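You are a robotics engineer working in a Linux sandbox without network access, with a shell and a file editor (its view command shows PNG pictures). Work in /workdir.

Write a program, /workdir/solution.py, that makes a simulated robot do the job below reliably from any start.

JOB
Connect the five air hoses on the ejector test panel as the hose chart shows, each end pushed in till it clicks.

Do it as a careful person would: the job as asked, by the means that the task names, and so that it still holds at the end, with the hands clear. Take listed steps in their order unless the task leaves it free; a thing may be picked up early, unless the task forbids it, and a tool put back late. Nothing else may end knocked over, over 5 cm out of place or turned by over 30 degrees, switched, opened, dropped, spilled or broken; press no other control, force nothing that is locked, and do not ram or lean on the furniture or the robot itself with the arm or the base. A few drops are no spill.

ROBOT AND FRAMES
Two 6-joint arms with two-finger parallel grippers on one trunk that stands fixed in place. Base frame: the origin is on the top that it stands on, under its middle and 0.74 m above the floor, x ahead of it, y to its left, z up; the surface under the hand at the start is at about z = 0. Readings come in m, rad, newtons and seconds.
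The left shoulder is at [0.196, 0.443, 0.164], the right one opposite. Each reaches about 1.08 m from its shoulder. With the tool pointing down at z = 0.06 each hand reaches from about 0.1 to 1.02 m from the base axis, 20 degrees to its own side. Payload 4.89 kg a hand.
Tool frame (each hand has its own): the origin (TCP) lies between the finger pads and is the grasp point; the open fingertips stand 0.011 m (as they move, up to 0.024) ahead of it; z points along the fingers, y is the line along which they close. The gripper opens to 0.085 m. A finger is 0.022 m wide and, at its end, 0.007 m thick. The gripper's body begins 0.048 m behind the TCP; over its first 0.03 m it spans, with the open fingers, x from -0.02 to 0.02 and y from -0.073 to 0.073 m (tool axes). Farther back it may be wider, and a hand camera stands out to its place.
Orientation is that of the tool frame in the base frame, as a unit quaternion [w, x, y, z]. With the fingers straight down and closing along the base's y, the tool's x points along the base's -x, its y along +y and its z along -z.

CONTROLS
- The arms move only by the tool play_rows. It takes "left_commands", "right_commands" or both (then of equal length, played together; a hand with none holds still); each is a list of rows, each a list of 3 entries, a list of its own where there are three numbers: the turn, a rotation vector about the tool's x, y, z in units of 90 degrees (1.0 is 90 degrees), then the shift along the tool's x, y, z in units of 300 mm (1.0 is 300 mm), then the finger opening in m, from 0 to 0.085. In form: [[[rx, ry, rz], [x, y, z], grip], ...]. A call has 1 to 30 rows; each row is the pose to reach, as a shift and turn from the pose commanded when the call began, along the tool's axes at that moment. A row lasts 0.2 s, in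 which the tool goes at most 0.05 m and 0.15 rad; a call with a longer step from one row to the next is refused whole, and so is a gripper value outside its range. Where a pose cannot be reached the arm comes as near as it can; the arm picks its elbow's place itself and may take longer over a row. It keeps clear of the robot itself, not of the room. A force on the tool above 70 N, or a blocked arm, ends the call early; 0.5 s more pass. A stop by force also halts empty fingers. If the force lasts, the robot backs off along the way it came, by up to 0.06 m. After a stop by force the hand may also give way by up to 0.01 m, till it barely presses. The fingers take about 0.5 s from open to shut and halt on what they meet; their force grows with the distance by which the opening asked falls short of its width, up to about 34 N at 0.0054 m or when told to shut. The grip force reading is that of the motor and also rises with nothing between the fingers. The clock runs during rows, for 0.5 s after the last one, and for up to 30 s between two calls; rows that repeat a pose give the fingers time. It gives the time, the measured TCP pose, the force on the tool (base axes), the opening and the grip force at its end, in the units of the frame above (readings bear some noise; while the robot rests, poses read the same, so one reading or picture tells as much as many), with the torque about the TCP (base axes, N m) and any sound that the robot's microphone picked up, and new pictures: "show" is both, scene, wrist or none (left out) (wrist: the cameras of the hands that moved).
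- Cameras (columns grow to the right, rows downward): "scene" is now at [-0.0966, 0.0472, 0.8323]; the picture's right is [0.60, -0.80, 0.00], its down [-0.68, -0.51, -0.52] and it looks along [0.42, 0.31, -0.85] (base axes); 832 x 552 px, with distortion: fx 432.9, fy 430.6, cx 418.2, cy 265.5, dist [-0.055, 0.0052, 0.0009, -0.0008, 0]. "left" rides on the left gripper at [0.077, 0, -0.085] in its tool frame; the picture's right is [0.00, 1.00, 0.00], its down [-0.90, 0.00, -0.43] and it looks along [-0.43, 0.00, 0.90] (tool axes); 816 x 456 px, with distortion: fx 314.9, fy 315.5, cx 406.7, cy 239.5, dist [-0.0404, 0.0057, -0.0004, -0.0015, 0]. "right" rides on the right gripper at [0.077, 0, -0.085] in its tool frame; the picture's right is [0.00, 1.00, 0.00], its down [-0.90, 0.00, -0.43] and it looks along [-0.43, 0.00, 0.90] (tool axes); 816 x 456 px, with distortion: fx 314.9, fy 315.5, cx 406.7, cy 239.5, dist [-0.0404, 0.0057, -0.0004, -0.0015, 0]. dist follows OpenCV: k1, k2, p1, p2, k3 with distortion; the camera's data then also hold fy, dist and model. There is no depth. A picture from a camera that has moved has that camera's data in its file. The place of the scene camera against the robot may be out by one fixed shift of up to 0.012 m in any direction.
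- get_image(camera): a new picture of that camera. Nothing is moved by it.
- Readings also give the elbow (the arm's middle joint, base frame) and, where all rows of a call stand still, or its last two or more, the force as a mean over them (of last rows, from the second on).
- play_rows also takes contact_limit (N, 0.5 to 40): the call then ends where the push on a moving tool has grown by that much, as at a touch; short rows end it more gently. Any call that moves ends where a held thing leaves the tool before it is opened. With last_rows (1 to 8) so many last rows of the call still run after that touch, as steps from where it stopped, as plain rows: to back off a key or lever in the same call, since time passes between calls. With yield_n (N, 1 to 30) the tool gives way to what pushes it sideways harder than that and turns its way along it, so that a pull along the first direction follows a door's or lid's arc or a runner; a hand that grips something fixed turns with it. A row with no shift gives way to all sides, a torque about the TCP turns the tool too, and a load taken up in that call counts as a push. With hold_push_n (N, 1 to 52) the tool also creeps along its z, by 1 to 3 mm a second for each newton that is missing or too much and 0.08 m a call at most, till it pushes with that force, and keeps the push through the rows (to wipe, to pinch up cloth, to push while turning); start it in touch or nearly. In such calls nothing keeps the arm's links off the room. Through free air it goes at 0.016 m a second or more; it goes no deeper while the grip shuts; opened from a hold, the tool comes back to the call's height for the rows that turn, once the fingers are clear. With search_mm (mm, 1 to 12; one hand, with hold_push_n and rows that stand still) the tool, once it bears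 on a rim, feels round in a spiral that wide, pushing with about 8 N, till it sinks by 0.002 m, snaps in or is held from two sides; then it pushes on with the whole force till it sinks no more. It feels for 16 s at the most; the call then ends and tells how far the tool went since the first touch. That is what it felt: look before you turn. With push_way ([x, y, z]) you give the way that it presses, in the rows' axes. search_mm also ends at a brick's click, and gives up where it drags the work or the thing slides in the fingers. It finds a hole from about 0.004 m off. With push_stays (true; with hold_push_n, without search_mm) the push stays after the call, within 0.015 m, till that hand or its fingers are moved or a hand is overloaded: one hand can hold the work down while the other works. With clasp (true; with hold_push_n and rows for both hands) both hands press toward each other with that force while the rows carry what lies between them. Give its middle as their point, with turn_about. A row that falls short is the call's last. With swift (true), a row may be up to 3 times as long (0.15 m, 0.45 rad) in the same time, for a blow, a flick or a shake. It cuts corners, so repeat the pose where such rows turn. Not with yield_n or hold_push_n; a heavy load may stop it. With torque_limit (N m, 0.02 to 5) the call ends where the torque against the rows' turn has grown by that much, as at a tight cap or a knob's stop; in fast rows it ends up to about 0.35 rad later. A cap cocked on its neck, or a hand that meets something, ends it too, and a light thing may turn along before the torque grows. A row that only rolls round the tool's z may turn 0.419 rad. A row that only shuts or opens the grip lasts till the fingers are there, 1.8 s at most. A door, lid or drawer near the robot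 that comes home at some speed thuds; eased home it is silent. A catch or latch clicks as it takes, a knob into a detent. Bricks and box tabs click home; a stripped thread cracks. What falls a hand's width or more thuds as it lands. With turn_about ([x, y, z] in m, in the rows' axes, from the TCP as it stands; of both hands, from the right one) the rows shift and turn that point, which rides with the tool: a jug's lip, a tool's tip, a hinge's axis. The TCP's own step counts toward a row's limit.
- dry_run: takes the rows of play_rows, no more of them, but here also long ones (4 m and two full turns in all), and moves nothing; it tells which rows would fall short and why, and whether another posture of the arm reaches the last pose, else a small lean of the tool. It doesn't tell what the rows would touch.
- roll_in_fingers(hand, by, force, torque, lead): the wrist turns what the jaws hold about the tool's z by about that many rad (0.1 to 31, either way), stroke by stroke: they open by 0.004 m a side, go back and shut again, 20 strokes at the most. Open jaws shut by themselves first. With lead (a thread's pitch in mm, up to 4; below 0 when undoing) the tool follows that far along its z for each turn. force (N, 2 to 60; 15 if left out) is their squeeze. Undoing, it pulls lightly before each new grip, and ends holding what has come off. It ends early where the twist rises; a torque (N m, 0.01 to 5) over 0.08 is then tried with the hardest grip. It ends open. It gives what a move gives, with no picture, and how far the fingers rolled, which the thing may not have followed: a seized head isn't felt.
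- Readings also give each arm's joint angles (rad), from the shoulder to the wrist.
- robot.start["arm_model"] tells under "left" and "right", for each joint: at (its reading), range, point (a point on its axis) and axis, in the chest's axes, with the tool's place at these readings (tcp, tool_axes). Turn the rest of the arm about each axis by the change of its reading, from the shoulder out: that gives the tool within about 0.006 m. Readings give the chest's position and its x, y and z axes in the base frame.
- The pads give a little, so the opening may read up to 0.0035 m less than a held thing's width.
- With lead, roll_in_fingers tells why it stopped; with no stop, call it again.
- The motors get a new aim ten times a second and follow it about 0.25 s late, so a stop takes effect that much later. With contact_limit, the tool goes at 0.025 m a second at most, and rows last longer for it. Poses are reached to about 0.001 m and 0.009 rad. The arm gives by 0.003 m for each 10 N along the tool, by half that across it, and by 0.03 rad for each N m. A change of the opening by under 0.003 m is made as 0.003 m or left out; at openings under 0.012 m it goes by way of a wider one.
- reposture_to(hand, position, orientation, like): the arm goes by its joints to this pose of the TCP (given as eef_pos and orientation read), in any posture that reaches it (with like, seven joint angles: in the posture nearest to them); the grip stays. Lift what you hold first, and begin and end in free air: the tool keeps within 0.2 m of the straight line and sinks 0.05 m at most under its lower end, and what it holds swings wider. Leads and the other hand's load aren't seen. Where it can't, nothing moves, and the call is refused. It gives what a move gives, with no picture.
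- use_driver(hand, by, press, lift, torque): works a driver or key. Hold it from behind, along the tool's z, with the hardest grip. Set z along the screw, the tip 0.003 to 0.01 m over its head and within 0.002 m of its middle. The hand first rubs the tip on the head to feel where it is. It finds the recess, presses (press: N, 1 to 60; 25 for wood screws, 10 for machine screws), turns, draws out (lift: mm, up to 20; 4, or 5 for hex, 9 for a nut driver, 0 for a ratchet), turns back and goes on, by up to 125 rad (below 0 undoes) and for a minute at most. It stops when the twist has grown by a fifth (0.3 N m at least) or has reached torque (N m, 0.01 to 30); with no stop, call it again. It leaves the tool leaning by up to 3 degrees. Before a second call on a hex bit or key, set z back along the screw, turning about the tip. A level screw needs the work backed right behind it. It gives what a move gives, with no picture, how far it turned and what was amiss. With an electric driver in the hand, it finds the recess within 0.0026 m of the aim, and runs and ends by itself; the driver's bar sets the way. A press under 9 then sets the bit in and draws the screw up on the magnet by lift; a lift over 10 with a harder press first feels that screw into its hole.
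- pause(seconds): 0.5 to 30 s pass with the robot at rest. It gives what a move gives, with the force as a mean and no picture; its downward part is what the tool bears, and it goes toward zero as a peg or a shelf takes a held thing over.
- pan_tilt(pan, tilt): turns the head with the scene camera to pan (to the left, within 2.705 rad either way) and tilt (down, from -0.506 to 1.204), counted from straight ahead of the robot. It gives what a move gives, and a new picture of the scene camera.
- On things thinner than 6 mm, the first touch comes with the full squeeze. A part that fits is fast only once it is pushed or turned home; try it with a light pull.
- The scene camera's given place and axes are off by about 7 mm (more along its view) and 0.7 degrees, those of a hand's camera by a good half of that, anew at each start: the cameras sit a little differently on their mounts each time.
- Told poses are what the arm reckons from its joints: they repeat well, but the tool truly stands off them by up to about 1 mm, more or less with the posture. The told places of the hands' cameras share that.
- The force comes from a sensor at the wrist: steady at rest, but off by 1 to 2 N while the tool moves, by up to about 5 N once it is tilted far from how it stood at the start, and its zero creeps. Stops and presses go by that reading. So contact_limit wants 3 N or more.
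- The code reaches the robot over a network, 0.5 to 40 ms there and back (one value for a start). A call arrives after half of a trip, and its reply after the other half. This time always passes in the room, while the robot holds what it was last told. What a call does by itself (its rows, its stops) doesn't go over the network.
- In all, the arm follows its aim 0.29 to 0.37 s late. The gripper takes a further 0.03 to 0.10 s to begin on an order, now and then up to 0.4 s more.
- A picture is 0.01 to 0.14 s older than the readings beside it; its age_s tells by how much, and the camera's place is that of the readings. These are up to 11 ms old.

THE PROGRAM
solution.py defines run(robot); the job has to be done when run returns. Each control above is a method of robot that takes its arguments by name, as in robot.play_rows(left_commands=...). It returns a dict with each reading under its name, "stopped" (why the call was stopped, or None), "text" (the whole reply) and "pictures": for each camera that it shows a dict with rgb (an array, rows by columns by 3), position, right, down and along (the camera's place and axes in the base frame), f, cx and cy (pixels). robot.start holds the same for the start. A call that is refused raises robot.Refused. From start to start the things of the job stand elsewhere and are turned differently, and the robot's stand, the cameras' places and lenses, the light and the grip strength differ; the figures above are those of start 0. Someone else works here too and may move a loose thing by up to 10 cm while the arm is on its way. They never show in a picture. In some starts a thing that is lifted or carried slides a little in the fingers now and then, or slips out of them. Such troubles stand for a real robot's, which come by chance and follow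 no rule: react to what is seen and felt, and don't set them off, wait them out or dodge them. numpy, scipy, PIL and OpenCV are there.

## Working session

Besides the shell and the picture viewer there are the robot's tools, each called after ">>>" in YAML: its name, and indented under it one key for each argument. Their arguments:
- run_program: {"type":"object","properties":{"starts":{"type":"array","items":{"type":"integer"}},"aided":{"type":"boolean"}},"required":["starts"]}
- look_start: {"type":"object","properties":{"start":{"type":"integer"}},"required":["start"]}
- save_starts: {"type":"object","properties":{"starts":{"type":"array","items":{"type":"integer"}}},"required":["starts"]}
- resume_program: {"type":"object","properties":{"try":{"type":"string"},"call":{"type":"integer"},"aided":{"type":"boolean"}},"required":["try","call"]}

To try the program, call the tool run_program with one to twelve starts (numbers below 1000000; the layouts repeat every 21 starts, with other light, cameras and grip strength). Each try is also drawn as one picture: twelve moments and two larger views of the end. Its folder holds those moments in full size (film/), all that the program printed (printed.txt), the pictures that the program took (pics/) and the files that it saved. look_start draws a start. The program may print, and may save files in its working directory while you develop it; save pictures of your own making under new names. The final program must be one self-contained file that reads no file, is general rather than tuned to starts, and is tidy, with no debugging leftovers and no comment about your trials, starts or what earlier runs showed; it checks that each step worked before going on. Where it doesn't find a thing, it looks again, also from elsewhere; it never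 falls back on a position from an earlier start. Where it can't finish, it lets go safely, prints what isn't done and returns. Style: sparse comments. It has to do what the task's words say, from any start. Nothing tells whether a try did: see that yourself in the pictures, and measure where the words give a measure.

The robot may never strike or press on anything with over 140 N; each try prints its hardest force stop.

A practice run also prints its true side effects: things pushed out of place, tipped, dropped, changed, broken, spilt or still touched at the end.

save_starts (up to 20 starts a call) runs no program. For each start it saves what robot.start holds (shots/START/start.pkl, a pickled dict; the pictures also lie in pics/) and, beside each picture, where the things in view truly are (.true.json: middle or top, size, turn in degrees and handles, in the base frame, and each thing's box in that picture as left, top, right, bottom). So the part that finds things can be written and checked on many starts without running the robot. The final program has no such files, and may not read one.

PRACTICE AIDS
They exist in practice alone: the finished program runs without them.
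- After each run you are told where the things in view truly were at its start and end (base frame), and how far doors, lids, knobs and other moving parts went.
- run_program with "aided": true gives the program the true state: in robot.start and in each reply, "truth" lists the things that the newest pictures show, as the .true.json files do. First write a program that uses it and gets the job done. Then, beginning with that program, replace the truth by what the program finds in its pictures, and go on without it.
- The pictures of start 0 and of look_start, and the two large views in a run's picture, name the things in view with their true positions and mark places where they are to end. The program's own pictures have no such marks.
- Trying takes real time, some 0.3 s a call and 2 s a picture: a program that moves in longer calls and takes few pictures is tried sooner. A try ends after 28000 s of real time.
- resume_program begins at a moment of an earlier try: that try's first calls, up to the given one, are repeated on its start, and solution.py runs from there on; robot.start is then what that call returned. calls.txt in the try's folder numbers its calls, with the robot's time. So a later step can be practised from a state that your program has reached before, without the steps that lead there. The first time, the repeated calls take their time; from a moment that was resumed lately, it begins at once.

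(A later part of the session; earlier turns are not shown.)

```bash
cd /workdir && cat src/e_plan.py
```

```text
# ---------------------------------------------------------------- planning

# How an end lies in the hand: its centre in the tool's frame, and its lean from the tool's z.
Hold = collections.namedtuple("Hold", "centre lean")
Grip = collections.namedtuple("Grip", "cost p R back opening hold roll depth skew")
LEANS, DEPTHS = (0.61, 0.785, 0.96), (0.0095, 0.0076, 0.0057)
LOOSE, STANDOFF = 0.026, 0.035
AZIMUTHS = np.arange(36) * np.pi / 18 - np.pi
JOINT_WEIGHTS = np.array([1.5, 1.5, 1.0, 1.0, 1.0, 0.6])


def tool_axes(axis, side, lean):
    """The hand leans from a sleeve's axis toward side."""
    c, s = np.cos(lean)[..., None], np.sin(lean)[..., None]
    return axes(axis * s + side * c, axis * c - side * s)


def held_axis(hold):
    return np.array([np.sin(hold.lean), 0, np.cos(hold.lean)])


def upright(hold, tip, way):
    """The tool pose that stands a held end on tip, with the hand leaning toward azimuth way."""
    side = heading(np.asarray(way, float))
    R = tool_axes(np.broadcast_to(-UP, side.shape), side, np.float64(hold.lean))
    return tip + TIP * UP - R @ hold.centre, R


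def plugged_end(room, port, colour):
    return End(colour, room.port(port) + (TIP - HOME_DEPTH) * UP, -UP)


def grip_pose(end, side, lean, depth, skew):
    """The tool pose whose lower pad corners reach depth past the sleeve's axis."""
    lean, depth, skew = np.asarray(lean), np.asarray(depth), np.asarray(skew)
    side = across(side, end.axis)
    axis = end.axis * np.cos(skew)[..., None] + np.cross(side, end.axis) * np.sin(skew)[..., None]
    R = tool_axes(axis, side, lean)
    corner = FRONT - 0.0005 - 2 * FINGER_HALF * np.sin(lean) - MIDDLE
    p = end.centre + MIDDLE * end.axis + axis * corner[..., None] - side * depth[..., None]
    p = p - R @ [-FINGER_HALF, 0, FINGERTIP]
    return p, R, ((end.centre + MIDDLE * (end.axis - axis) - p)[..., None, :] @ R)[..., 0, :]


def tightness(spare):
    return np.where(spare < 0, np.inf, np.maximum(1 - spare / 0.012, 0) ** 2)


def grips(room, end, hoses):
    """The ways to take an end, cheapest first."""
    top = across(UP + [1e-3, 0, 0], end.axis)
    flat = abs(end.axis[2]) < 0.3
    found = []
    for skew in (0.0, 0.2, -0.2, 0.4, -0.4, 0.6, -0.6) if flat else (0.0,):
        roll, lean, depth, steep = (v.ravel() for v in np.meshgrid(
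            [0.0] if skew else np.arange(24) * np.pi / 12, LEANS, DEPTHS, [0.0, 0.7]))
        side = top * np.cos(roll)[:, None] + np.cross(end.axis, top) * np.sin(roll)[:, None]
        p, R, centre = grip_pose(end, side, lean, depth, np.full(len(roll), skew))
        back = side * np.cos(steep)[:, None] - end.axis * np.sin(steep)[:, None]
        opening = LOOSE + 0.028 * abs(np.tan(skew))
        cost = 4 * abs(skew) + 150 * (DEPTHS[0] - depth) + 0.8 * (lean - LEANS[0]) + 0.3 * steep
        for away in (0, 0.45 * STANDOFF, STANDOFF):
            ok = np.isfinite(cost)
            q = inverse(p[ok] + away * back[ok], R[ok])
            cost[ok] += 0.5 * tightness(room.clearance(q, opening)) + 120 * room.brushing(q, opening, hoses)
        found += [Grip(cost[k], p[k], R[k], back[k], opening, Hold(centre[k], lean[k]), side[k], depth[k], skew)
                  for k in np.flatnonzero(np.isfinite(cost))]
    return sorted(found, key=lambda grip: grip.cost)


def posture_cost(room, q, opening, hoses):
    return 0.5 * tightness(room.clearance(q, opening)) + 2500 * room.brushing(q, opening, hoses) ** 2


def seat_costs(room, port, hold, hoses):
    """The cost of pushing a held end into a port, for each of AZIMUTHS."""
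    p, R = upright(hold, room.port(port) - HOME_DEPTH * UP, AZIMUTHS)
    return sum(weight * posture_cost(room, inverse(p + shift, R), LOOSE - 0.002, hoses) for shift, weight in (
        (0 * UP, 1.0), (0.03 * UP, 0.3), (0.06 * UP, 0.2), (0.03 * heading(AZIMUTHS) + 0.012 * UP, 0.5)))


def fence(room, root, tips, hoses):
    """How nearly a hose that arches from root to each of tips meets other hoses."""
    spokes = root + (tips - root)[..., None, :] * np.linspace(0.15, 1, 12)[:, None]
    flat = [points[points[:, 2] > 0.05] * [1, 1, 0] for points in hoses]
    return np.maximum(1 - room.to_hoses(spokes * [1, 1, 0], flat).min(-1) / 0.025, 0)


class Carry:
    """A map of the ways in which an upright end, whose fellow sits in first, can be brought over port."""

    def __init__(self, room, first, port, lean):
        self.room, self.pivot = room, room.port(first)
        self.hoses = [points for name, points in room.hoses.items() if name != first]
        hold = Hold(grip_pose(End("", 0 * UP, -UP), [1.0, 0, 0], lean, DEPTHS[0], 0.0)[2], lean)
        offset = (room.port(port) - self.pivot)[:2]
        out, radius, way = np.meshgrid(azimuth(offset) + AZIMUTHS, norm(offset) + [-0.03, 0, 0.025, 0.05], AZIMUTHS,
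                                       indexing="ij")
        tips = self.pivot * [1, 1, 0] + radius[..., None] * heading(out) + 0.085 * UP
        q = inverse(*upright(hold, tips, way))
        inward = np.abs(wrap(way - out))
        cost = (np.where(inward > 2.7, np.inf, 3 * np.maximum(inward - 1.6, 0) ** 2)
                + 8 * fence(room, self.pivot, tips[:, :, :1], self.hoses)
                + 800 * np.maximum(0.012 - room.to_panel(tips), 0))
        ok = np.isfinite(cost + q[..., 0])
        cost[ok] += posture_cost(room, q[ok], 0.014, self.hoses)
        cost[~ok] = np.inf
        # The swing round the pivot is unrolled to three quarters of a turn each way.
        steps = np.arange(-27, 28)
        nodes = np.arange(len(steps) * cost[0].size).reshape(len(steps), *cost[0].shape)
        cost, self.q = cost[(steps + 18) % 36].ravel(), q[(steps + 18) % 36].reshape(-1, 6)
        self.out = np.repeat(azimuth(offset) + steps * np.pi / 18, nodes[0].size)
        edges = []
        for step in list(itertools.product((1, 0, -1), repeat=3))[:13]:
            a, b = (v[max(step[0], 0):, max(step[1], 0):4 + min(step[1], 0)].ravel()
                    for v in (nodes, np.roll(nodes, step, (0, 1, 2))))
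            weight = norm(np.array(step)) * (0.03 + 0.08 * (cost[a] + cost[b]))
            edges.append(np.c_[a, b, weight][(weight < np.inf) & (np.abs(self.q[a] - self.q[b]).max(1) < 0.6)])
        a, b, weight = np.vstack(edges).T
        graph = coo_matrix((weight, (a.astype(int), b.astype(int))), (len(cost), len(cost)))
        seat = seat_costs(room, port, hold, self.hoses) + cost[nodes[27, 1]] * 0.5
        self.goals = nodes[27, 1][seat < np.inf]
        self.costs, self.toward = dijkstra(graph, False, self.goals, True)
        self.costs += seat[seat < np.inf, None]

    def entries(self, end, grip):
        """A few good (cost, joint angles after the lift, goal, node) for a grip."""
        q, out = inverse(grip.p + 0.02 * UP, grip.R), azimuth(end.centre - self.pivot)
        nodes = np.flatnonzero((np.abs(wrap(self.out - out)) < 0.4) & np.isfinite(self.costs).any(0))
        if np.isnan(q).any() or not len(nodes):
            return []
        # A hose stays free of twist if its end turns twice as far as it swings.
        turn = (self.q[self.goals] - q) @ [-1, 0, 0, 0, 0, 1]
        swing = self.out[self.goals, None] - self.out[nodes] + wrap(self.out[nodes] - out)
        costs = (self.costs[:, nodes] + 0.12 * (turn[:, None] - 2 * swing) ** 2
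                 + 0.25 * (np.abs(self.q[nodes] - q) ** 1.5) @ JOINT_WEIGHTS)
        return [(costs[:, k].min(), q, costs[:, k].argmin(), nodes[k]) for k in np.argsort(costs.min(0))[:18:6]]

    def lift_cost(self, q, node, hold):
        path = np.linspace(q, self.q[node], 12)
        p, R = forward(path)
        tips, ferrules = (p + R @ (hold.centre + s * held_axis(hold)) for s in (TIP, FERRULE))
        span = norm(ferrules - self.pivot - 0.034 * UP)
        return (posture_cost(self.room, path[1:], 0.014, self.hoses).max()
                + 300 * np.maximum(0.003 - np.minimum(self.room.to_panel(tips), tips[:, 2]), 0).max()
                + 300 * max(span.max() - max(span[0], 0.19), 0))

    def path(self, q, goal, node):
        nodes = [node]
        while nodes[-1] != self.goals[goal]:
            nodes.append(self.toward[goal, nodes[-1]])
        return list(zip(*forward(np.vstack([np.linspace(q, self.q[node], 12)[:-1], self.q[nodes]]))))


def plan_second(room, end, carries, hoses, shunned=(), tries=40):
    """The cheapest (cost, grip, path) that brings a free end over its port, or None."""
    options, seen = [], set()
    for grip in grips(room, end, hoses):
        kind = (*np.round(grip.roll, 2), grip.hold.lean, grip.skew)
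        if grip.hold.lean in carries and kind not in seen and len(seen) < tries:
            seen.add(kind)
            extra = grip.cost + 1.5 * sum(grip.roll @ roll > 0.85 for roll in shunned)
            options += [(cost + extra, grip, *rest) for cost, *rest in carries[grip.hold.lean].entries(end, grip)]
    best = (np.inf,)
    for cost, grip, q, goal, node in sorted(options, key=lambda option: option[0])[:tries]:
        if cost < best[0]:
            cost += carries[grip.hold.lean].lift_cost(q, node, grip.hold)
        if cost < best[0]:
            best = (cost, grip, carries[grip.hold.lean].path(q, goal, node))
    return best if best[0] < np.inf else None


def hanging_end(root, out):
    """Where the free end comes to rest when the other one stands upright as root."""
    way = heading(np.float64(out))
    return End(root.colour, root.centre * [1, 1, 0] + 0.168 * way + 0.019 * UP, 0.5 * way - 0.866 * UP)


def hanging_hose(root, out):
    free = hanging_end(root, out)
    return np.vstack([arch(root, free, 60), free.centre + np.outer([REAR, MIDDLE, FRONT], free.axis)])


def landing_costs(room, colour, first, port):
    """For each of AZIMUTHS, the cost of going on from a hose that hangs that way out of first."""
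    root, carries = plugged_end(room, first, colour), {LEANS[0]: Carry(room, first, port, LEANS[0])}
    others, costs = carries[LEANS[0]].hoses, []
    sweep = links(np.linspace([-1.7, 0, 2, 2, 1.6, 0], [0.4, 0, 2, 2, 1.6, 0], 8))
    for out in AZIMUTHS:
        free, hose = hanging_end(root, out), hanging_hose(root, out)
        cost = (2 * np.clip(1 - room.to_panel(hose[-12:] + 0.01 * UP).min() / 0.02, 0, 1.5)
                + 2 * np.clip(1 - room.to_walls(hose).min() / 0.04, 0, 2)
                + 2 * np.clip(0.3 - to_upper_arm(hose[20:], sweep).min() / 0.04, 0, 2)
                + 6 * fence(room, root.centre, free.centre, others))
        plan = plan_second(room, free, carries, others + [hose[:45]], tries=5) if cost < 7 else None
        costs.append(cost + 0.7 * min(plan[0] if plan else 10, 10))
    return ndimage.gaussian_filter1d(np.array(costs), 1.2, mode="wrap")


def plan_first(room, colour, landings, hold, flop):
    """The cheapest (cost, port, hand azimuth) for a first end whose hose flops by flop from straight ahead."""
    options, outs = [], AZIMUTHS + np.pi + flop
    for port, landing in landings.items():
        root = plugged_end(room, port, colour)
        cost = (seat_costs(room, port, hold, list(room.hoses.values()))
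                + np.interp(outs, AZIMUTHS, landing, period=2 * np.pi))
        hose = (hanging_hose(root, 0)[20::6] - root.centre) @ rotation(np.outer(outs, UP)).swapaxes(1, 2) + root.centre
        for height in (0, 0.1, 0.2):
            q = inverse(*upright(hold, room.port(port) + height * UP, AZIMUTHS))
            cost += (posture_cost(room, q, 0.014, list(room.hoses.values()))
                     + 1.5 * np.clip(1 - to_upper_arm(hose + height * UP, links(np.nan_to_num(q))).min(1) / 0.04, 0, 2))
        options.append((cost.min(), port, AZIMUTHS[cost.argmin()]))
    return min(options) if min(options)[0] < np.inf else None


def viewpoints(room, points, distance, count, near, floor, steepness=0.6, axis=None):
    """Tool poses near the joint angles given that see points from different sides."""
    target, outward = points.mean(0), directions(260)
    outward = outward[outward[:, 2] > steepness]
    eyes = target + distance * outward
    lines = points[:, None] + unit(eyes[:, None] - points)[:, :, None] * np.linspace(0.008, 0.16, 16)[:, None]
    open_ = (np.minimum(room.to_panel(lines, plugs=False), room.to_walls(lines) + 0.025) > 0.002).all(-1)
    which, spin = np.divmod(np.arange(12 * len(eyes)), 12)
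    p, R = camera_pose(eyes[which], target, heading(spin * np.pi / 6), above=0.22)
    seen = (points - eyes[which, None]) @ R @ rotation([0, -CAMERA_LEAN, 0])
    column, row = np.abs(seen[..., 1]) / seen[..., 2], -seen[..., 0] / seen[..., 2]
    framed = (seen[..., 2] > 0.05) & (column < 1.1) & (np.abs(row + 0.03) < 0.62) & (row < np.maximum(
        0.02, 0.7 * (column - 0.3)))
    q = inverse(p, R)
    cost = 5 * (1 - (framed & open_[which]).mean(1)) + 0.3 * np.abs(q - near) @ JOINT_WEIGHTS
    if axis is not None:
        cost += 2 * (outward[which] @ axis) ** 4 + 20 * np.maximum(
            0.008 - room.to_hoses(lines[:, :, 3:]).min((1, 2)), 0)[which]
    ok = np.flatnonzero(np.isfinite(cost) & (p[:, 2] > floor))
    ok = ok[room.clearance(q[ok], LOOSE) > 0.005]
    ok = ok[room.brushing(q[ok], LOOSE + 0.02, shoulder=False) == 0]
    cost[ok] += 150 * room.brushing(q[ok], LOOSE)
    poses = []
    while len(ok) and len(poses) < count:
        k = ok[cost[ok].argmin()]
        poses.append((p[k], R[k]))
        apart = outward[which] @ outward[which[k]]
        cost += 0.25 * np.abs(q - q[k]) @ JOINT_WEIGHTS
        ok = ok[apart[ok] < np.cos(0.55)]
    return poses
```

```bash
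cd /workdir && cat src/f_job.py
```

```text
# ---------------------------------------------------------------- the job

WIRING = (("yellow", ("2B", "RIGHT BACK")), ("yellow", ("1B", "LEFT BACK")),
          ("blue", ("2A", "RIGHT OUT")), ("blue", ("1A", "LEFT OUT")), ("black", ("P", "AIR")))
LOOKOUTS = ((0.3, 0.41, 0.36), (0.3, 0.3, 0.4), (0.26, 0.5, 0.4))
CALIBRATION = (((-0.02, 0.17, 0.28), (-0.02, 0.06, 0), (0.7, -0.7, 0)), ((0.09, 0, 0.24), (-0.05, 0, 0.05), (0, -1, 0)),
               ((-0.04, 0, 0.22), (-0.04, 0, 0), (1, 0.3, 0)), ((-0.02, -0.17, 0.28), (-0.02, -0.06, 0), (0.3, 1, 0)))
RIGHT_REST = np.array([0.5, -0.3, 0.32])
HIGH, CARRY = 0.21, 0.33
PECKS = sorted(itertools.product(np.arange(-3, 4) * 0.0018, np.arange(-1, 2) * 0.0018),
               key=lambda at: np.hypot(at[0], 2.2 * at[1]))[:15]


class Setback(Exception):
    pass


def spread(x0, x1, y0, y1, z=0.01):
    return np.array([(x, y, z) for x in np.linspace(x0, x1, 5) for y in np.linspace(y0, y1, 4)])


def spots_on(end):
    return end.centre + np.outer([TIP, FRONT, MIDDLE, REAR, FERRULE - 0.01], end.axis)


def sight_port(views, guess):
    """Where the pictures put a port's mouth."""
    A, b = np.eye(3), guess.copy()
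    for view in views:
        pixel = find_bore(view, guess, 0.003)
        log('   bore', pixel, view.project(guess))  #dev
        if pixel is not None:
            ray = view.rays(pixel)[0]
            weight = 12 * (np.eye(3) - np.outer(ray, ray))
            A, b = A + weight, b + weight @ view.eye
    return np.linalg.solve(A, b)


def measure_flop(view, end):
    """The azimuth toward which the hose of an upright end hangs; None if that is out of sight."""
    best = (1.0, None)
    for ray, depth in blobs(view, end.colour):
        points = view.eye + np.outer(np.linspace(0.7, 1.4, 71) * depth / (ray @ view.R[:, 2]), ray) - end.centre
        off = np.sqrt(((norm(points[:, :2]) - 0.165) / 0.05) ** 2 + ((points[:, 2] + 0.04) / 0.07) ** 2
                      + np.linspace(-0.75, 1, 71) ** 2)
        if off.min() < best[0]:
            best = (off.min(), azimuth(points[off.argmin()]))
            log('   flop blob', points[off.argmin()], off.min())  #dev
    return best[1]


class Job:
    def __init__(self, robot):
        self.robot = robot
        self.arm = Arm(robot, Room(np.array(LOOKOUTS[0]) * [1, 1, 0] + [0.07, 0, 0]))
        self.standoff, self.hold = None, None
        self.shunned = collections.defaultdict(list)

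    @property
    def room(self):
        return self.arm.room

    def tour(self, poses, floor):
        return [self.arm.look() for p, R in poses if self.arm.travel(p, R, floor, hold=2)]

    def survey(self, points, distance=0.33, count=3):
        self.rise(HIGH)
        return self.tour(viewpoints(self.room, points, distance, count, self.arm.joints, HIGH, 0.7), HIGH)

    def rise(self, height, **options):
        """Goes up along the freest straight line."""
        p, R = self.arm.aim
        if p[2] > height - 0.005:
            return True
        slants = np.vstack([0 * UP, circle(0.25, 8), circle(0.6, 8)])
        points = p + (UP + slants)[:, None] * np.linspace(0, height - p[2], 25)[:, None]
        turned = np.broadcast_to(R, points.shape[:2] + (3, 3))
        spare = self.room.clearance(inverse(points, turned), self.arm.width)
        free = np.logical_and.accumulate(spare >= np.clip(spare[:, :1], -0.02, 0) - 0.001, 1).sum(1)
        brush = self.room.brushing(points, turned, self.arm.width).mean(1)
        k = (free / 25 - 60 * brush - 0.15 * norm(slants)).argmax()
        log('   rise', k, free[k], brush[k])  #dev
        return self.arm.move(points[k, free[k] - 1] if free[k] else points[0, 6], step=0.02, **options)

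    def prepare(self):
        start = self.robot.start
        w, x, y, z = start["right_orientation"]
        shift = Rotation.from_quat([x, y, z, w]).inv().apply(RIGHT_REST - start["right_eef_pos"])
        self.robot.play_rows(right_commands=[[[0, 0, 0], (shift * t / 0.3).tolist(), 0.085]
                                             for t in np.linspace(0, 1, int(norm(shift) / 0.04) + 2)[1:]])
        for eye in np.array(LOOKOUTS):
            views = self.tour([camera_pose(eye, eye * [1, 1, 0], [1, 0, 0])], 0.2)
            room = find_panel(views[0]) if views else None
            if room:
                self.arm.room = room
                views += self.tour([camera_pose(room.place(eye), room.place(at), away)
                                    for eye, at, away in CALIBRATION], 0.15)
                fitted = calibrate(views, room)
                if fitted:
                    self.arm.mount, self.arm.room = fitted
                    log('ROOM', self.arm.mount, self.room.origin, self.room.yaw)  #dev
                    self.arm.play([], grip=LOOSE)
                    return
        raise Setback("the panel was not found")

    def loose_ends(self, views, colour):
        plugs = [plugged_end(self.room, port, colour).centre for port in self.room.plugged]
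        ends = [self.settled(end) for end in find_ends(views, colour, self.room)
                if all(norm(end.centre - plug) > 0.012 for plug in plugs)]
        for end in ends: log('  found', end.centre, end.axis, versus(end))  #dev
        return ends

    def settled(self, end):
        """Puts an end that seems to lie on the table exactly on it."""
        table = self.room.origin[2] + SLEEVE_R
        if abs(end.centre[2] - table) > 0.0018 or abs(end.axis[2]) > 0.05:
            return end
        return End(end.colour, np.r_[end.centre[:2], table], unit(end.axis * [1, 1, 0]))

    def clutter(self, lying, end):
        """The points of hoses on the table, but for those of this end."""
        ray = end.centre + np.outer([TIP, -0.05], end.axis)
        return lying[to_segment(lying, *ray) > 0.0095]

    def refine(self, end, grip):
        """Measures an end from close by, in postures like that of the grip."""
        poses = viewpoints(self.room, spots_on(end), 0.19, 4, inverse(grip.p, grip.R), end.centre[2] + 0.05,
                           0.4, end.axis)
        views = []
        for p, R in poses:
            views += self.tour([(p, R)], min(p[2], HIGH))
            if len(views) < 2:
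                continue
            for guess in itertools.chain([end], (near for near in find_ends(views, end.colour, self.room)
                                                 if norm(near.centre - end.centre) < 0.015)):
                fitted, shares = fit_end(views, fit_end(views, guess)[0])
                log('  refine', fitted.centre, fitted.axis, shares, versus(fitted))  #dev
                if sorted(shares)[-2] > 0.7:
                    return self.settled(fitted), [view for view, share in zip(views, shares) if share > 0.5]
        raise Setback(f"the {end.colour} end is not where it was seen")

    def take(self, end, grip, views):
        """Closes the fingers on an end; gives that end and the grip as they turned out."""
        arm = self.arm
        log('  grip', grip.cost, grip.p, 'lean', grip.hold.lean, 'depth', grip.depth, 'skew', grip.skew, 'roll', grip.roll, 'back', grip.back)  #dev
        above = grip.p + STANDOFF * grip.back
        if not arm.travel(above, grip.R, min(above[2], 0.1), grip=grip.opening, hold=2):
            raise Setback(f"no way leads to the {end.colour} end")
        fitted, shares = fit_end(views + [arm.look()], end)
        log('  standoff', fitted.centre, fitted.axis, shares, versus(fitted))  #dev
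        if shares[-1] < 0.3 or norm(fitted.centre - end.centre) > 0.004:
            raise Setback(f"the {end.colour} end has moved")
        end = self.settled(fitted)
        p, R, _ = grip_pose(end, grip.roll, grip.hold.lean, grip.depth, grip.skew)
        self.standoff = arm.aim
        arm.move(p + 0.6 * STANDOFF * grip.back, R, step=0.01)
        if arm.move(p, R, step=0.004, hold=2, contact_limit=5):
            arm.settle(p, R)
        elif norm(arm.pose[0] - p) < 0.003:
            arm.move(arm.pose[0] + 0.0007 * grip.back, R, hold=1)
        else:
            raise Setback(f"the fingers met something on their way to the {end.colour} end")
        p, R = arm.pose
        arm.play([], grip=0, hold=3)
        arm.trail.clear()
        log('  closed', arm.width, arm.reply['left_gripper_force'], arm.force, arm.pose[0] - p)  #dev
        if not 0.0113 < arm.width < 0.0142:
            raise Setback(f"the fingers did not close on the {end.colour} sleeve")
        axis = R.T @ end.axis
        hold = Hold(None, np.arctan2(axis[0], axis[2]))
        middle = R.T @ (end.centre + MIDDLE * end.axis - p) * [1, 0, 1]
        self.hold = hold._replace(centre=middle - MIDDLE * held_axis(hold))
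        log('  hold', self.hold)  #dev
        arm.look(); log('   held', versus(self.held(end.colour)))  #dev
        return end, grip._replace(p=p, R=R, hold=self.hold)

    def held(self, colour):
        p, R = self.arm.pose
        return End(colour, p + R @ self.hold.centre, R @ held_axis(self.hold))

    def check_grip(self):
        if not 0.0113 < self.arm.width < 0.0142:
            raise Setback("the end slipped out of the fingers")

    def first_end(self, colour, pairs):
        arm, room = self.arm, self.room
        side = np.sign(sum(PORTS[port][1] for port in pairs[0]))
        for region in (spread(-0.24, 0.24, 0.16 * side, 0.38 * side), spread(-0.24, 0.24, -0.16 * side, -0.38 * side),
                       spread(-0.24, 0.16, -0.18, 0.18)):
            views = self.survey(room.place(region))
            lying = lying_hoses(views, room)

            def ways(end):
                return grips(room, end, [self.clutter(lying, end), *room.hoses.values()])

            options = [(found[0], end) for end in self.loose_ends(views, colour) if (found := ways(end))]
            if options:
                break
        else:
            raise Setback(f"no {colour} hose was found within reach")
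        grip, end = min(options, key=lambda option: option[0].cost + 3 * sum(
            norm(option[1].centre - place) < 0.02 for place in self.shunned[colour]))
        self.shunned[colour].append(end.centre)
        end, views = self.refine(end, grip)
        found = ways(end)
        if not found:
            raise Setback(f"the {colour} end is out of reach")
        end, grip = self.take(end, found[0], views)
        arm.move(grip.p + 0.02 * UP, step=0.02)
        if not self.rise(CARRY, contact_limit=6):
            raise Setback(f"the {colour} hose caught on something")
        self.check_grip()
        spot = room.place([0, np.clip(room.local(end.centre)[1], -0.22, 0.18), CARRY])
        p, R = upright(self.hold, spot, AZIMUTHS)
        q = inverse(p, R)
        k = np.argmin(np.where(room.clearance(q, 0.014) > 0.005, np.abs(q - arm.joints) @ JOINT_WEIGHTS, np.inf))
        if not arm.travel(p[k], R[k], arm.aim[0][2], speed=0.7, hold=5):
            raise Setback(f"the {colour} end could not be turned upright")
        self.check_grip()
        out = measure_flop(arm.look(), self.held(colour))
        flop = 0.0 if out is None else wrap(out - AZIMUTHS[k] - np.pi)
        log('  flop', out, np.degrees(flop), true_flop(self, colour, AZIMUTHS[k]), versus(self.held(colour)))  #dev
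        plan = plan_first(room, colour, pairs, self.hold, flop)
        log('  plan first', plan)  #dev
        if plan is None:
            raise Setback(f"no port for the {colour} hose can be reached")
        _, port, way = plan
        if not arm.travel(*upright(self.hold, room.port(port) * [1, 1, 0] + (CARRY - 0.04) * UP, way), CARRY - 0.04, speed=0.7, hold=3):
            raise Setback(f"no way leads to {port}")
        views = []
        for height in (0.1, 0.018):
            arm.move(*upright(self.hold, room.port(port) + height * UP, way), step=0.015, hold=2)
            self.check_grip()
            views.append(arm.look())
        log('   held', versus(self.held(colour)), true_flop(self, colour, way))  #dev
        self.seat(port, colour, way, views)
        root = plugged_end(room, port, colour)
        room.hoses[port] = arch(root, hanging_end(colour, root.centre, way + np.pi + flop), 60)
        self.let_go(way)

    def follow_hose(self, root, port):
        """Looks at the hose in a port from more and more sides; gives its line, its other end and the views."""
        ring = root.centre * [1, 1, 0] + circle(0.17, 12) + 0.03 * UP
        views, expected = [], self.room.hoses[port]
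        for points, distance in ((np.vstack([expected[::6], expected[-1] + circle(0.04, 6) - 0.03 * UP]), 0.3),
                                 (ring, 0.4), (ring[:7], 0.33), (ring[6:], 0.33)):
            views = views[-3:] + self.survey(points, distance)
            if len(views) < 3:
                continue
            own, end, share = trace(views, root, self.room)
            log('  traced', share, end.centre, end.axis, versus(end))  #dev
            if share > 0.9 and (judge(views, end) > 0.3).sum() >= 2:
                return own, end, views
        raise Setback(f"the hose in {port} could not be followed to its other end")

    def second_end(self, colour, first, port):
        arm, room = self.arm, self.room
        root = plugged_end(room, first, colour)
        own, end, views = self.follow_hose(root, first)
        lying = lying_hoses(views, room)

        def planned(end):
            del room.hoses[first]
            near = [self.clutter(lying, end), own[norm(own - end.centre) > 0.05]]
            plan = plan_second(room, end, first, port, near, self.shunned[port])
            room.hoses[first] = near[1]
            if plan is None:
                raise Setback(f"the free end of the hose in {first} cannot be brought to {port}")
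            log('  plan second', plan[0], plan[2:])  #dev
            return plan[1:]

        grip = planned(end)[0]
        self.shunned[port].append(grip.roll)
        end, views = self.refine(end, grip)
        self.shunned[port].pop()
        grip, swing, turn = planned(end)
        self.shunned[port].append(grip.roll)
        end, grip = self.take(end, grip, views)
        path = carry_path(room, end, grip, room.port(first), port, swing, turn)
        if not arm.follow(path, contact_limit=7):
            raise Setback(f"the {colour} hose caught on something")
        way = azimuth(path[-1][1][:, 0])
        views = []
        for height in (0.05, 0.018):
            arm.move(*upright(self.hold, room.port(port) + height * UP, way), step=0.01, hold=2)
            self.check_grip()
            views.append(arm.look())
        log('   held', versus(self.held(colour)))  #dev
        self.seat(port, colour, way, views)
        room.hoses[first] = arch(root, plugged_end(room, port, colour), 60)
        self.let_go(way)
        own, end, _ = self.follow_hose(root, first)
        log('  arc', np.abs(own[::6] - arch(root, plugged_end(room, port, colour), 73)[::6]).max(0), 1000 * (end.centre - plugged_end(room, port, colour).centre))  #dev
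        room.hoses[first] = own

    def clicked(self):
        return any("snap" in sound for sound in self.arm.sounds)

    def push(self, floor):
        """Steps the held end down, giving way sideways; False if it bears on the rim."""
        arm = self.arm
        zero, force, touch, inside = arm.force, np.zeros(3), None, False
        while force[2] < 28 and arm.pose[0][2] > floor and not self.clicked():
            step = 0.001 if inside else 0.0013
            arm.play([(arm.aim[0] + 0.00017 * force * [1, 1, 0] - step * UP, arm.aim[1])], hold=2, loaded=True)
            force, z = arm.force - zero, arm.pose[0][2]
            log('     push', 1000 * (self.held('x').centre + TIP * self.held('x').axis - self.mouth), force, arm.sounds)  #dev
            self.check_grip()
            if touch is None and force[2] > 2.5:
                touch = (z, force[2])
            elif touch and not inside and force[2] > max(8.5, touch[1] + 4):
                inside = touch[0] - z > 0.00012 * (force[2] - touch[1])
                if not inside:
                    return False
        return True

    def push_by_shoulder(self, mouth):
        """Takes the hose just behind the sleeve, which gives a firmer push than friction."""
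        arm, hold = self.arm, self.hold
        p, R = arm.pose
        edge = (FINGERTIP - hold.centre[2]) / np.cos(hold.lean) + 0.0048 * np.tan(hold.lean)
        height = mouth[2] - 0.004 + TIP - (R @ hold.centre)[2] + edge - REAR + 0.001
        arm.play([(p, R)], hold=1, loaded=True)
        arm.play([], grip=0.022, hold=1)
        arm.move(np.r_[p[:2], height], step=0.01, hold=1)
        arm.play([], grip=0, hold=3)
        zero, force = arm.force, np.zeros(3)
        while force[2] < 34 and arm.pose[0][2] > height - 0.012 and not self.clicked():
            arm.play([(arm.aim[0] - 0.0015 * UP, R)], hold=2, loaded=True)
            force = arm.force - zero
            log('     shoulder', 1000 * (arm.pose[0] - np.r_[p[:2], height]), force, arm.width, arm.sounds)  #dev
        middle = arm.aim[0]
        for shift in circle(0.0025, 6):
            if not self.clicked():
                arm.play([(middle + shift, R)], hold=2, loaded=True)
                log('     wiggle', 1000 * (arm.pose[0] - np.r_[p[:2], height]), arm.force - zero, arm.width, arm.sounds)  #dev

    def seat(self, port, colour, way, views):
        arm = self.arm
        mouth = sight_port(views, self.room.port(port))
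        self.mouth = mouth; log('  seat', port, 'way', np.degrees(way), 'mouth-port', 1000 * (mouth - self.room.port(port)))  #dev
        p, R = upright(self.hold, mouth, way)
        arm.sounds.clear()
        trail = list(arm.trail)
        for ahead, aside in PECKS:
            over = p + ahead * heading(way) + aside * R[:, 1] + 0.0025 * UP
            log('    peck', ahead, aside)  #dev
            arm.move(over, R, step=0.006, hold=2)
            arm.settle(over, R)
            if self.push(p[2] - HOME_DEPTH - 0.002):
                break
            arm.move(arm.pose[0] + 0.003 * UP, R, loaded=True)
        else:
            arm.trail = trail
            raise Setback(f"the {colour} end did not find the bore of {port}")
        if not self.clicked():
            self.push_by_shoulder(mouth)
        if not self.clicked():
            arm.trail = trail
            raise Setback(f"the {colour} end did not click into {port}")
        self.room.plugged[port] = colour
        print(f"{colour} hose clicked into {port}")

    def let_go(self, way):
        arm = self.arm
        p, R = arm.pose
        arm.play([(p, R)], hold=1, loaded=True)
        arm.play([], grip=LOOSE - 0.002, hold=2)
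        arm.move(p + 0.03 * heading(way) + 0.012 * UP, step=0.01)
        self.standoff = None
        self.rise(HIGH)

    def recover(self):
        """Takes what the hand holds back to where it came from, and lets go."""
        arm = self.arm
        if arm.grip == 0:
            if arm.width < 0.003 or not arm.follow(arm.trail[::-1], contact_limit=8):
                self.standoff = None if arm.trail else self.standoff
            arm.aim = arm.pose
            arm.play([], grip=LOOSE + 0.006, hold=3)
        if self.standoff:
            arm.follow([self.standoff], contact_limit=8)
        self.standoff = None
        self.rise(HIGH)
        arm.play([], grip=LOOSE)

    def work(self):
        for _ in range(40):
            todo = [(colour, pair) for colour, pair in WIRING if not set(pair) <= set(self.room.plugged)]
            if not todo:
                return
            colour, pair = min(todo, key=lambda hose: not set(hose[1]) & set(self.room.plugged))
            first, second = sorted(pair, key=lambda port: port not in self.room.plugged)
            log('STEP', colour, first, second, first in self.room.plugged)  #dev
            try:
                if first in self.room.plugged:
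                    self.second_end(colour, first, second)
                else:
                    self.first_end(colour, [pair for other, pair in todo if other == colour])
            except Setback as setback:
                print(setback)
                log('SETBACK', setback); DEV['setbacks'] = DEV.get('setbacks', 0) + 1  #dev
                if DEV['setbacks'] > 3: return  #dev
                self.recover()


def run(robot):
    job = Job(robot)
    job.prepare()
    job.work()
    log('DONE', len(job.room.plugged), 'setbacks', DEV.get('setbacks', 0))  #dev
```

```bash
cd /workdir; ls runs/015_start2 | head -30; cat dev/sum.sh; cat dev/v.py; cat dev/data.py; cat dev/t12.py
```

```text
calls.txt
film
film.png
pics
printed.txt
solution.py
v_001.pkl
v_002.pkl
v_003.pkl
v_004.pkl
v_005.pkl
v_006.pkl
v_007.pkl
v_008.pkl
v_009.pkl
v_010.pkl
v_011.pkl
v_012.pkl
v_013.pkl
v_014.pkl
v_015.pkl
v_016.pkl
v_017.pkl
v_018.pkl
v_019.pkl
v_020.pkl
v_021.pkl
v_022.pkl
v_023.pkl
v_024.pkl
#!/bin/bash
# summary of runs
for d in /workdir/runs/$1*; do echo "== $d"; grep -E "SETBACK|DONE|Error|!!|shoulder|wiggle|peck" $d/printed.txt | grep -v "None (heard: snap)" | grep -v "peck 0.0000 0.0000" | cut -c1-${2:-200} | head -${3:-30}; done
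from data import *
g=lib('src/[a-e]_*.py')
run=sys.argv[1]; ims=[]
for n in sys.argv[2:]:
    v=load(g,run,int(n)); im=v.rgb.copy(); cv2.putText(im,n,(5,20),0,0.7,(255,0,255),2); ims.append(im)
sheet(ims,cols=2 if len(ims)<7 else 3,scale=1 if len(ims)<7 else 0.7)
import pickle, glob, re, numpy as np, sys, os
sys.path.insert(0,'/workdir')
def lib(pattern='src/[a-z]_*.py'):
    g={}
    for f in sorted(glob.glob('/workdir/'+pattern)):
        exec(compile(open(f).read(),f,'exec'),g)
    return g
def survey(g,k,names=('top','c0','c1','c2','c3','r','chart','l')):
    d=glob.glob(f'/workdir/runs/01[012]_start{k}')[0]
    txt=open(d+'/printed.txt').read()
    nums=[float(x) for x in re.findall(r'-?\d+\.?\d*(?:e[-+]\d+)?',[l for l in txt.split('\n') if l.startswith('RESULT')][0])]
    mount=np.array(nums[:6]); room=g['Room'](nums[6:9],nums[9])
    views={}; truth={}
    for n in names:
        pic,pose,w,t=pickle.load(open(f'{d}/v_{n}.pkl','rb'))
        views[n]=g['View'](pic,mount,pose,w)
        for e in t or []:
            if e['name'].endswith('hose end'): truth[tuple(np.round(e['centre'],2))]=e
    return views,room,list(truth.values())
import cv2
def load(g,run,n):
    d=pickle.load(open(glob.glob(f'/workdir/runs/{run}*/v_{n:03d}.pkl')[0],'rb'))
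    pic=d['pic']; pic['rgb']=cv2.imdecode(pic['rgb'],1)
    v=g['View'](pic,d['mount'],d['pose'],d['width'])
    room=g['Room'](d['origin'],d['yaw']); room.plugged=d['plugged']; room.hoses=d['hoses']
    v.truth=[t for t in d['truth'] or [] if t['name'].endswith('hose end')]; v.room=room; v.hold=d['hold']; v.joints=d['joints']
    return v
def sheet(ims,name='m1.png',cols=2,scale=1):
    ims=[cv2.resize(i,None,fx=scale,fy=scale,interpolation=cv2.INTER_AREA if scale<1 else cv2.INTER_CUBIC) for i in ims]
    while len(ims)%cols: ims.append(ims[0]*0)
    cv2.imwrite('/workdir/dev/'+name,np.vstack([np.hstack(ims[i:i+cols]) for i in range(0,len(ims),cols)])[:,:,::-1])
from data import *
import time
g=lib('src/[a-e]_*.py'); globals().update(g)
np.set_printoptions(precision=1,suppress=True,linewidth=250)
for run,ns,first,port,colour in [('015_start1',(16,17,18),'1B','LEFT BACK','yellow'),('015_start2',(85,86,87),'RIGHT OUT','2A','blue'),('015_start0',(28,29,30),'2B','RIGHT BACK','yellow'),('013',(40,41,42),'2B','RIGHT BACK','yellow')]:
    vs=[load(g,run,n) for n in ns]; room=vs[0].room
    own,end,share=trace(vs,plugged_end(room,first,colour),room)
    e,sh=fit_end(vs,fit_end(vs,end)[0])
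    t=time.process_time(); cs={l:Carry(room,first,port,l) for l in LEANS}; t1=time.process_time()
    pl=plan_second(room,e,cs,cs[LEANS[0]].hoses); t2=time.process_time()
    print(run,round(t1-t,2),round(t2-t1,2),pl and (pl[0],pl[1].cost,pl[1].roll,pl[1].hold.lean,len(pl[2])))
    if pl: print(np.array([[np.degrees(azimuth(p-room.port(first))),1000*norm((p-room.port(first))[:2]),np.degrees(azimuth(R[:,0]))] for p,R in pl[2][10:]]).T.round())
    t=time.process_time(); print(landing_costs(room,colour,first,port),time.process_time()-t)
hold=Hold(grip_pose(End('y',np.zeros(3),np.array([1.,0,0])),UP,0.61,0.0057,0.0)[2],0.61)
for P in ([0.37,0.403,0],[0.32,0.453,0]):
  room=Room(P)
  for colour,pairs in (('yellow',[('2B','RIGHT BACK'),('1B','LEFT BACK')]),('blue',[('2A','RIGHT OUT'),('1A','LEFT OUT')]),('black',[('P','AIR')])):
    L={a:landing_costs(room,colour,a,b) for pair in pairs for a,b in (pair,pair[::-1])}
    for pair in pairs:
        print(P,pair,' '.join('%d:%.1f/%s/%d'%(f,*(lambda r:(r[0],r[1][:1]+r[1][-1:],np.degrees(r[2])) if r else (99,'-',0))(plan_first(room,colour,{k:L[k] for k in pair},hold,np.radians(f)))) for f in range(-100,101,20)))
    for a,b in pairs:
        room.plugged[a]=room.plugged[b]=colour; room.hoses[a]=arch(plugged_end(room,a,colour),plugged_end(room,b,colour),60)
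```

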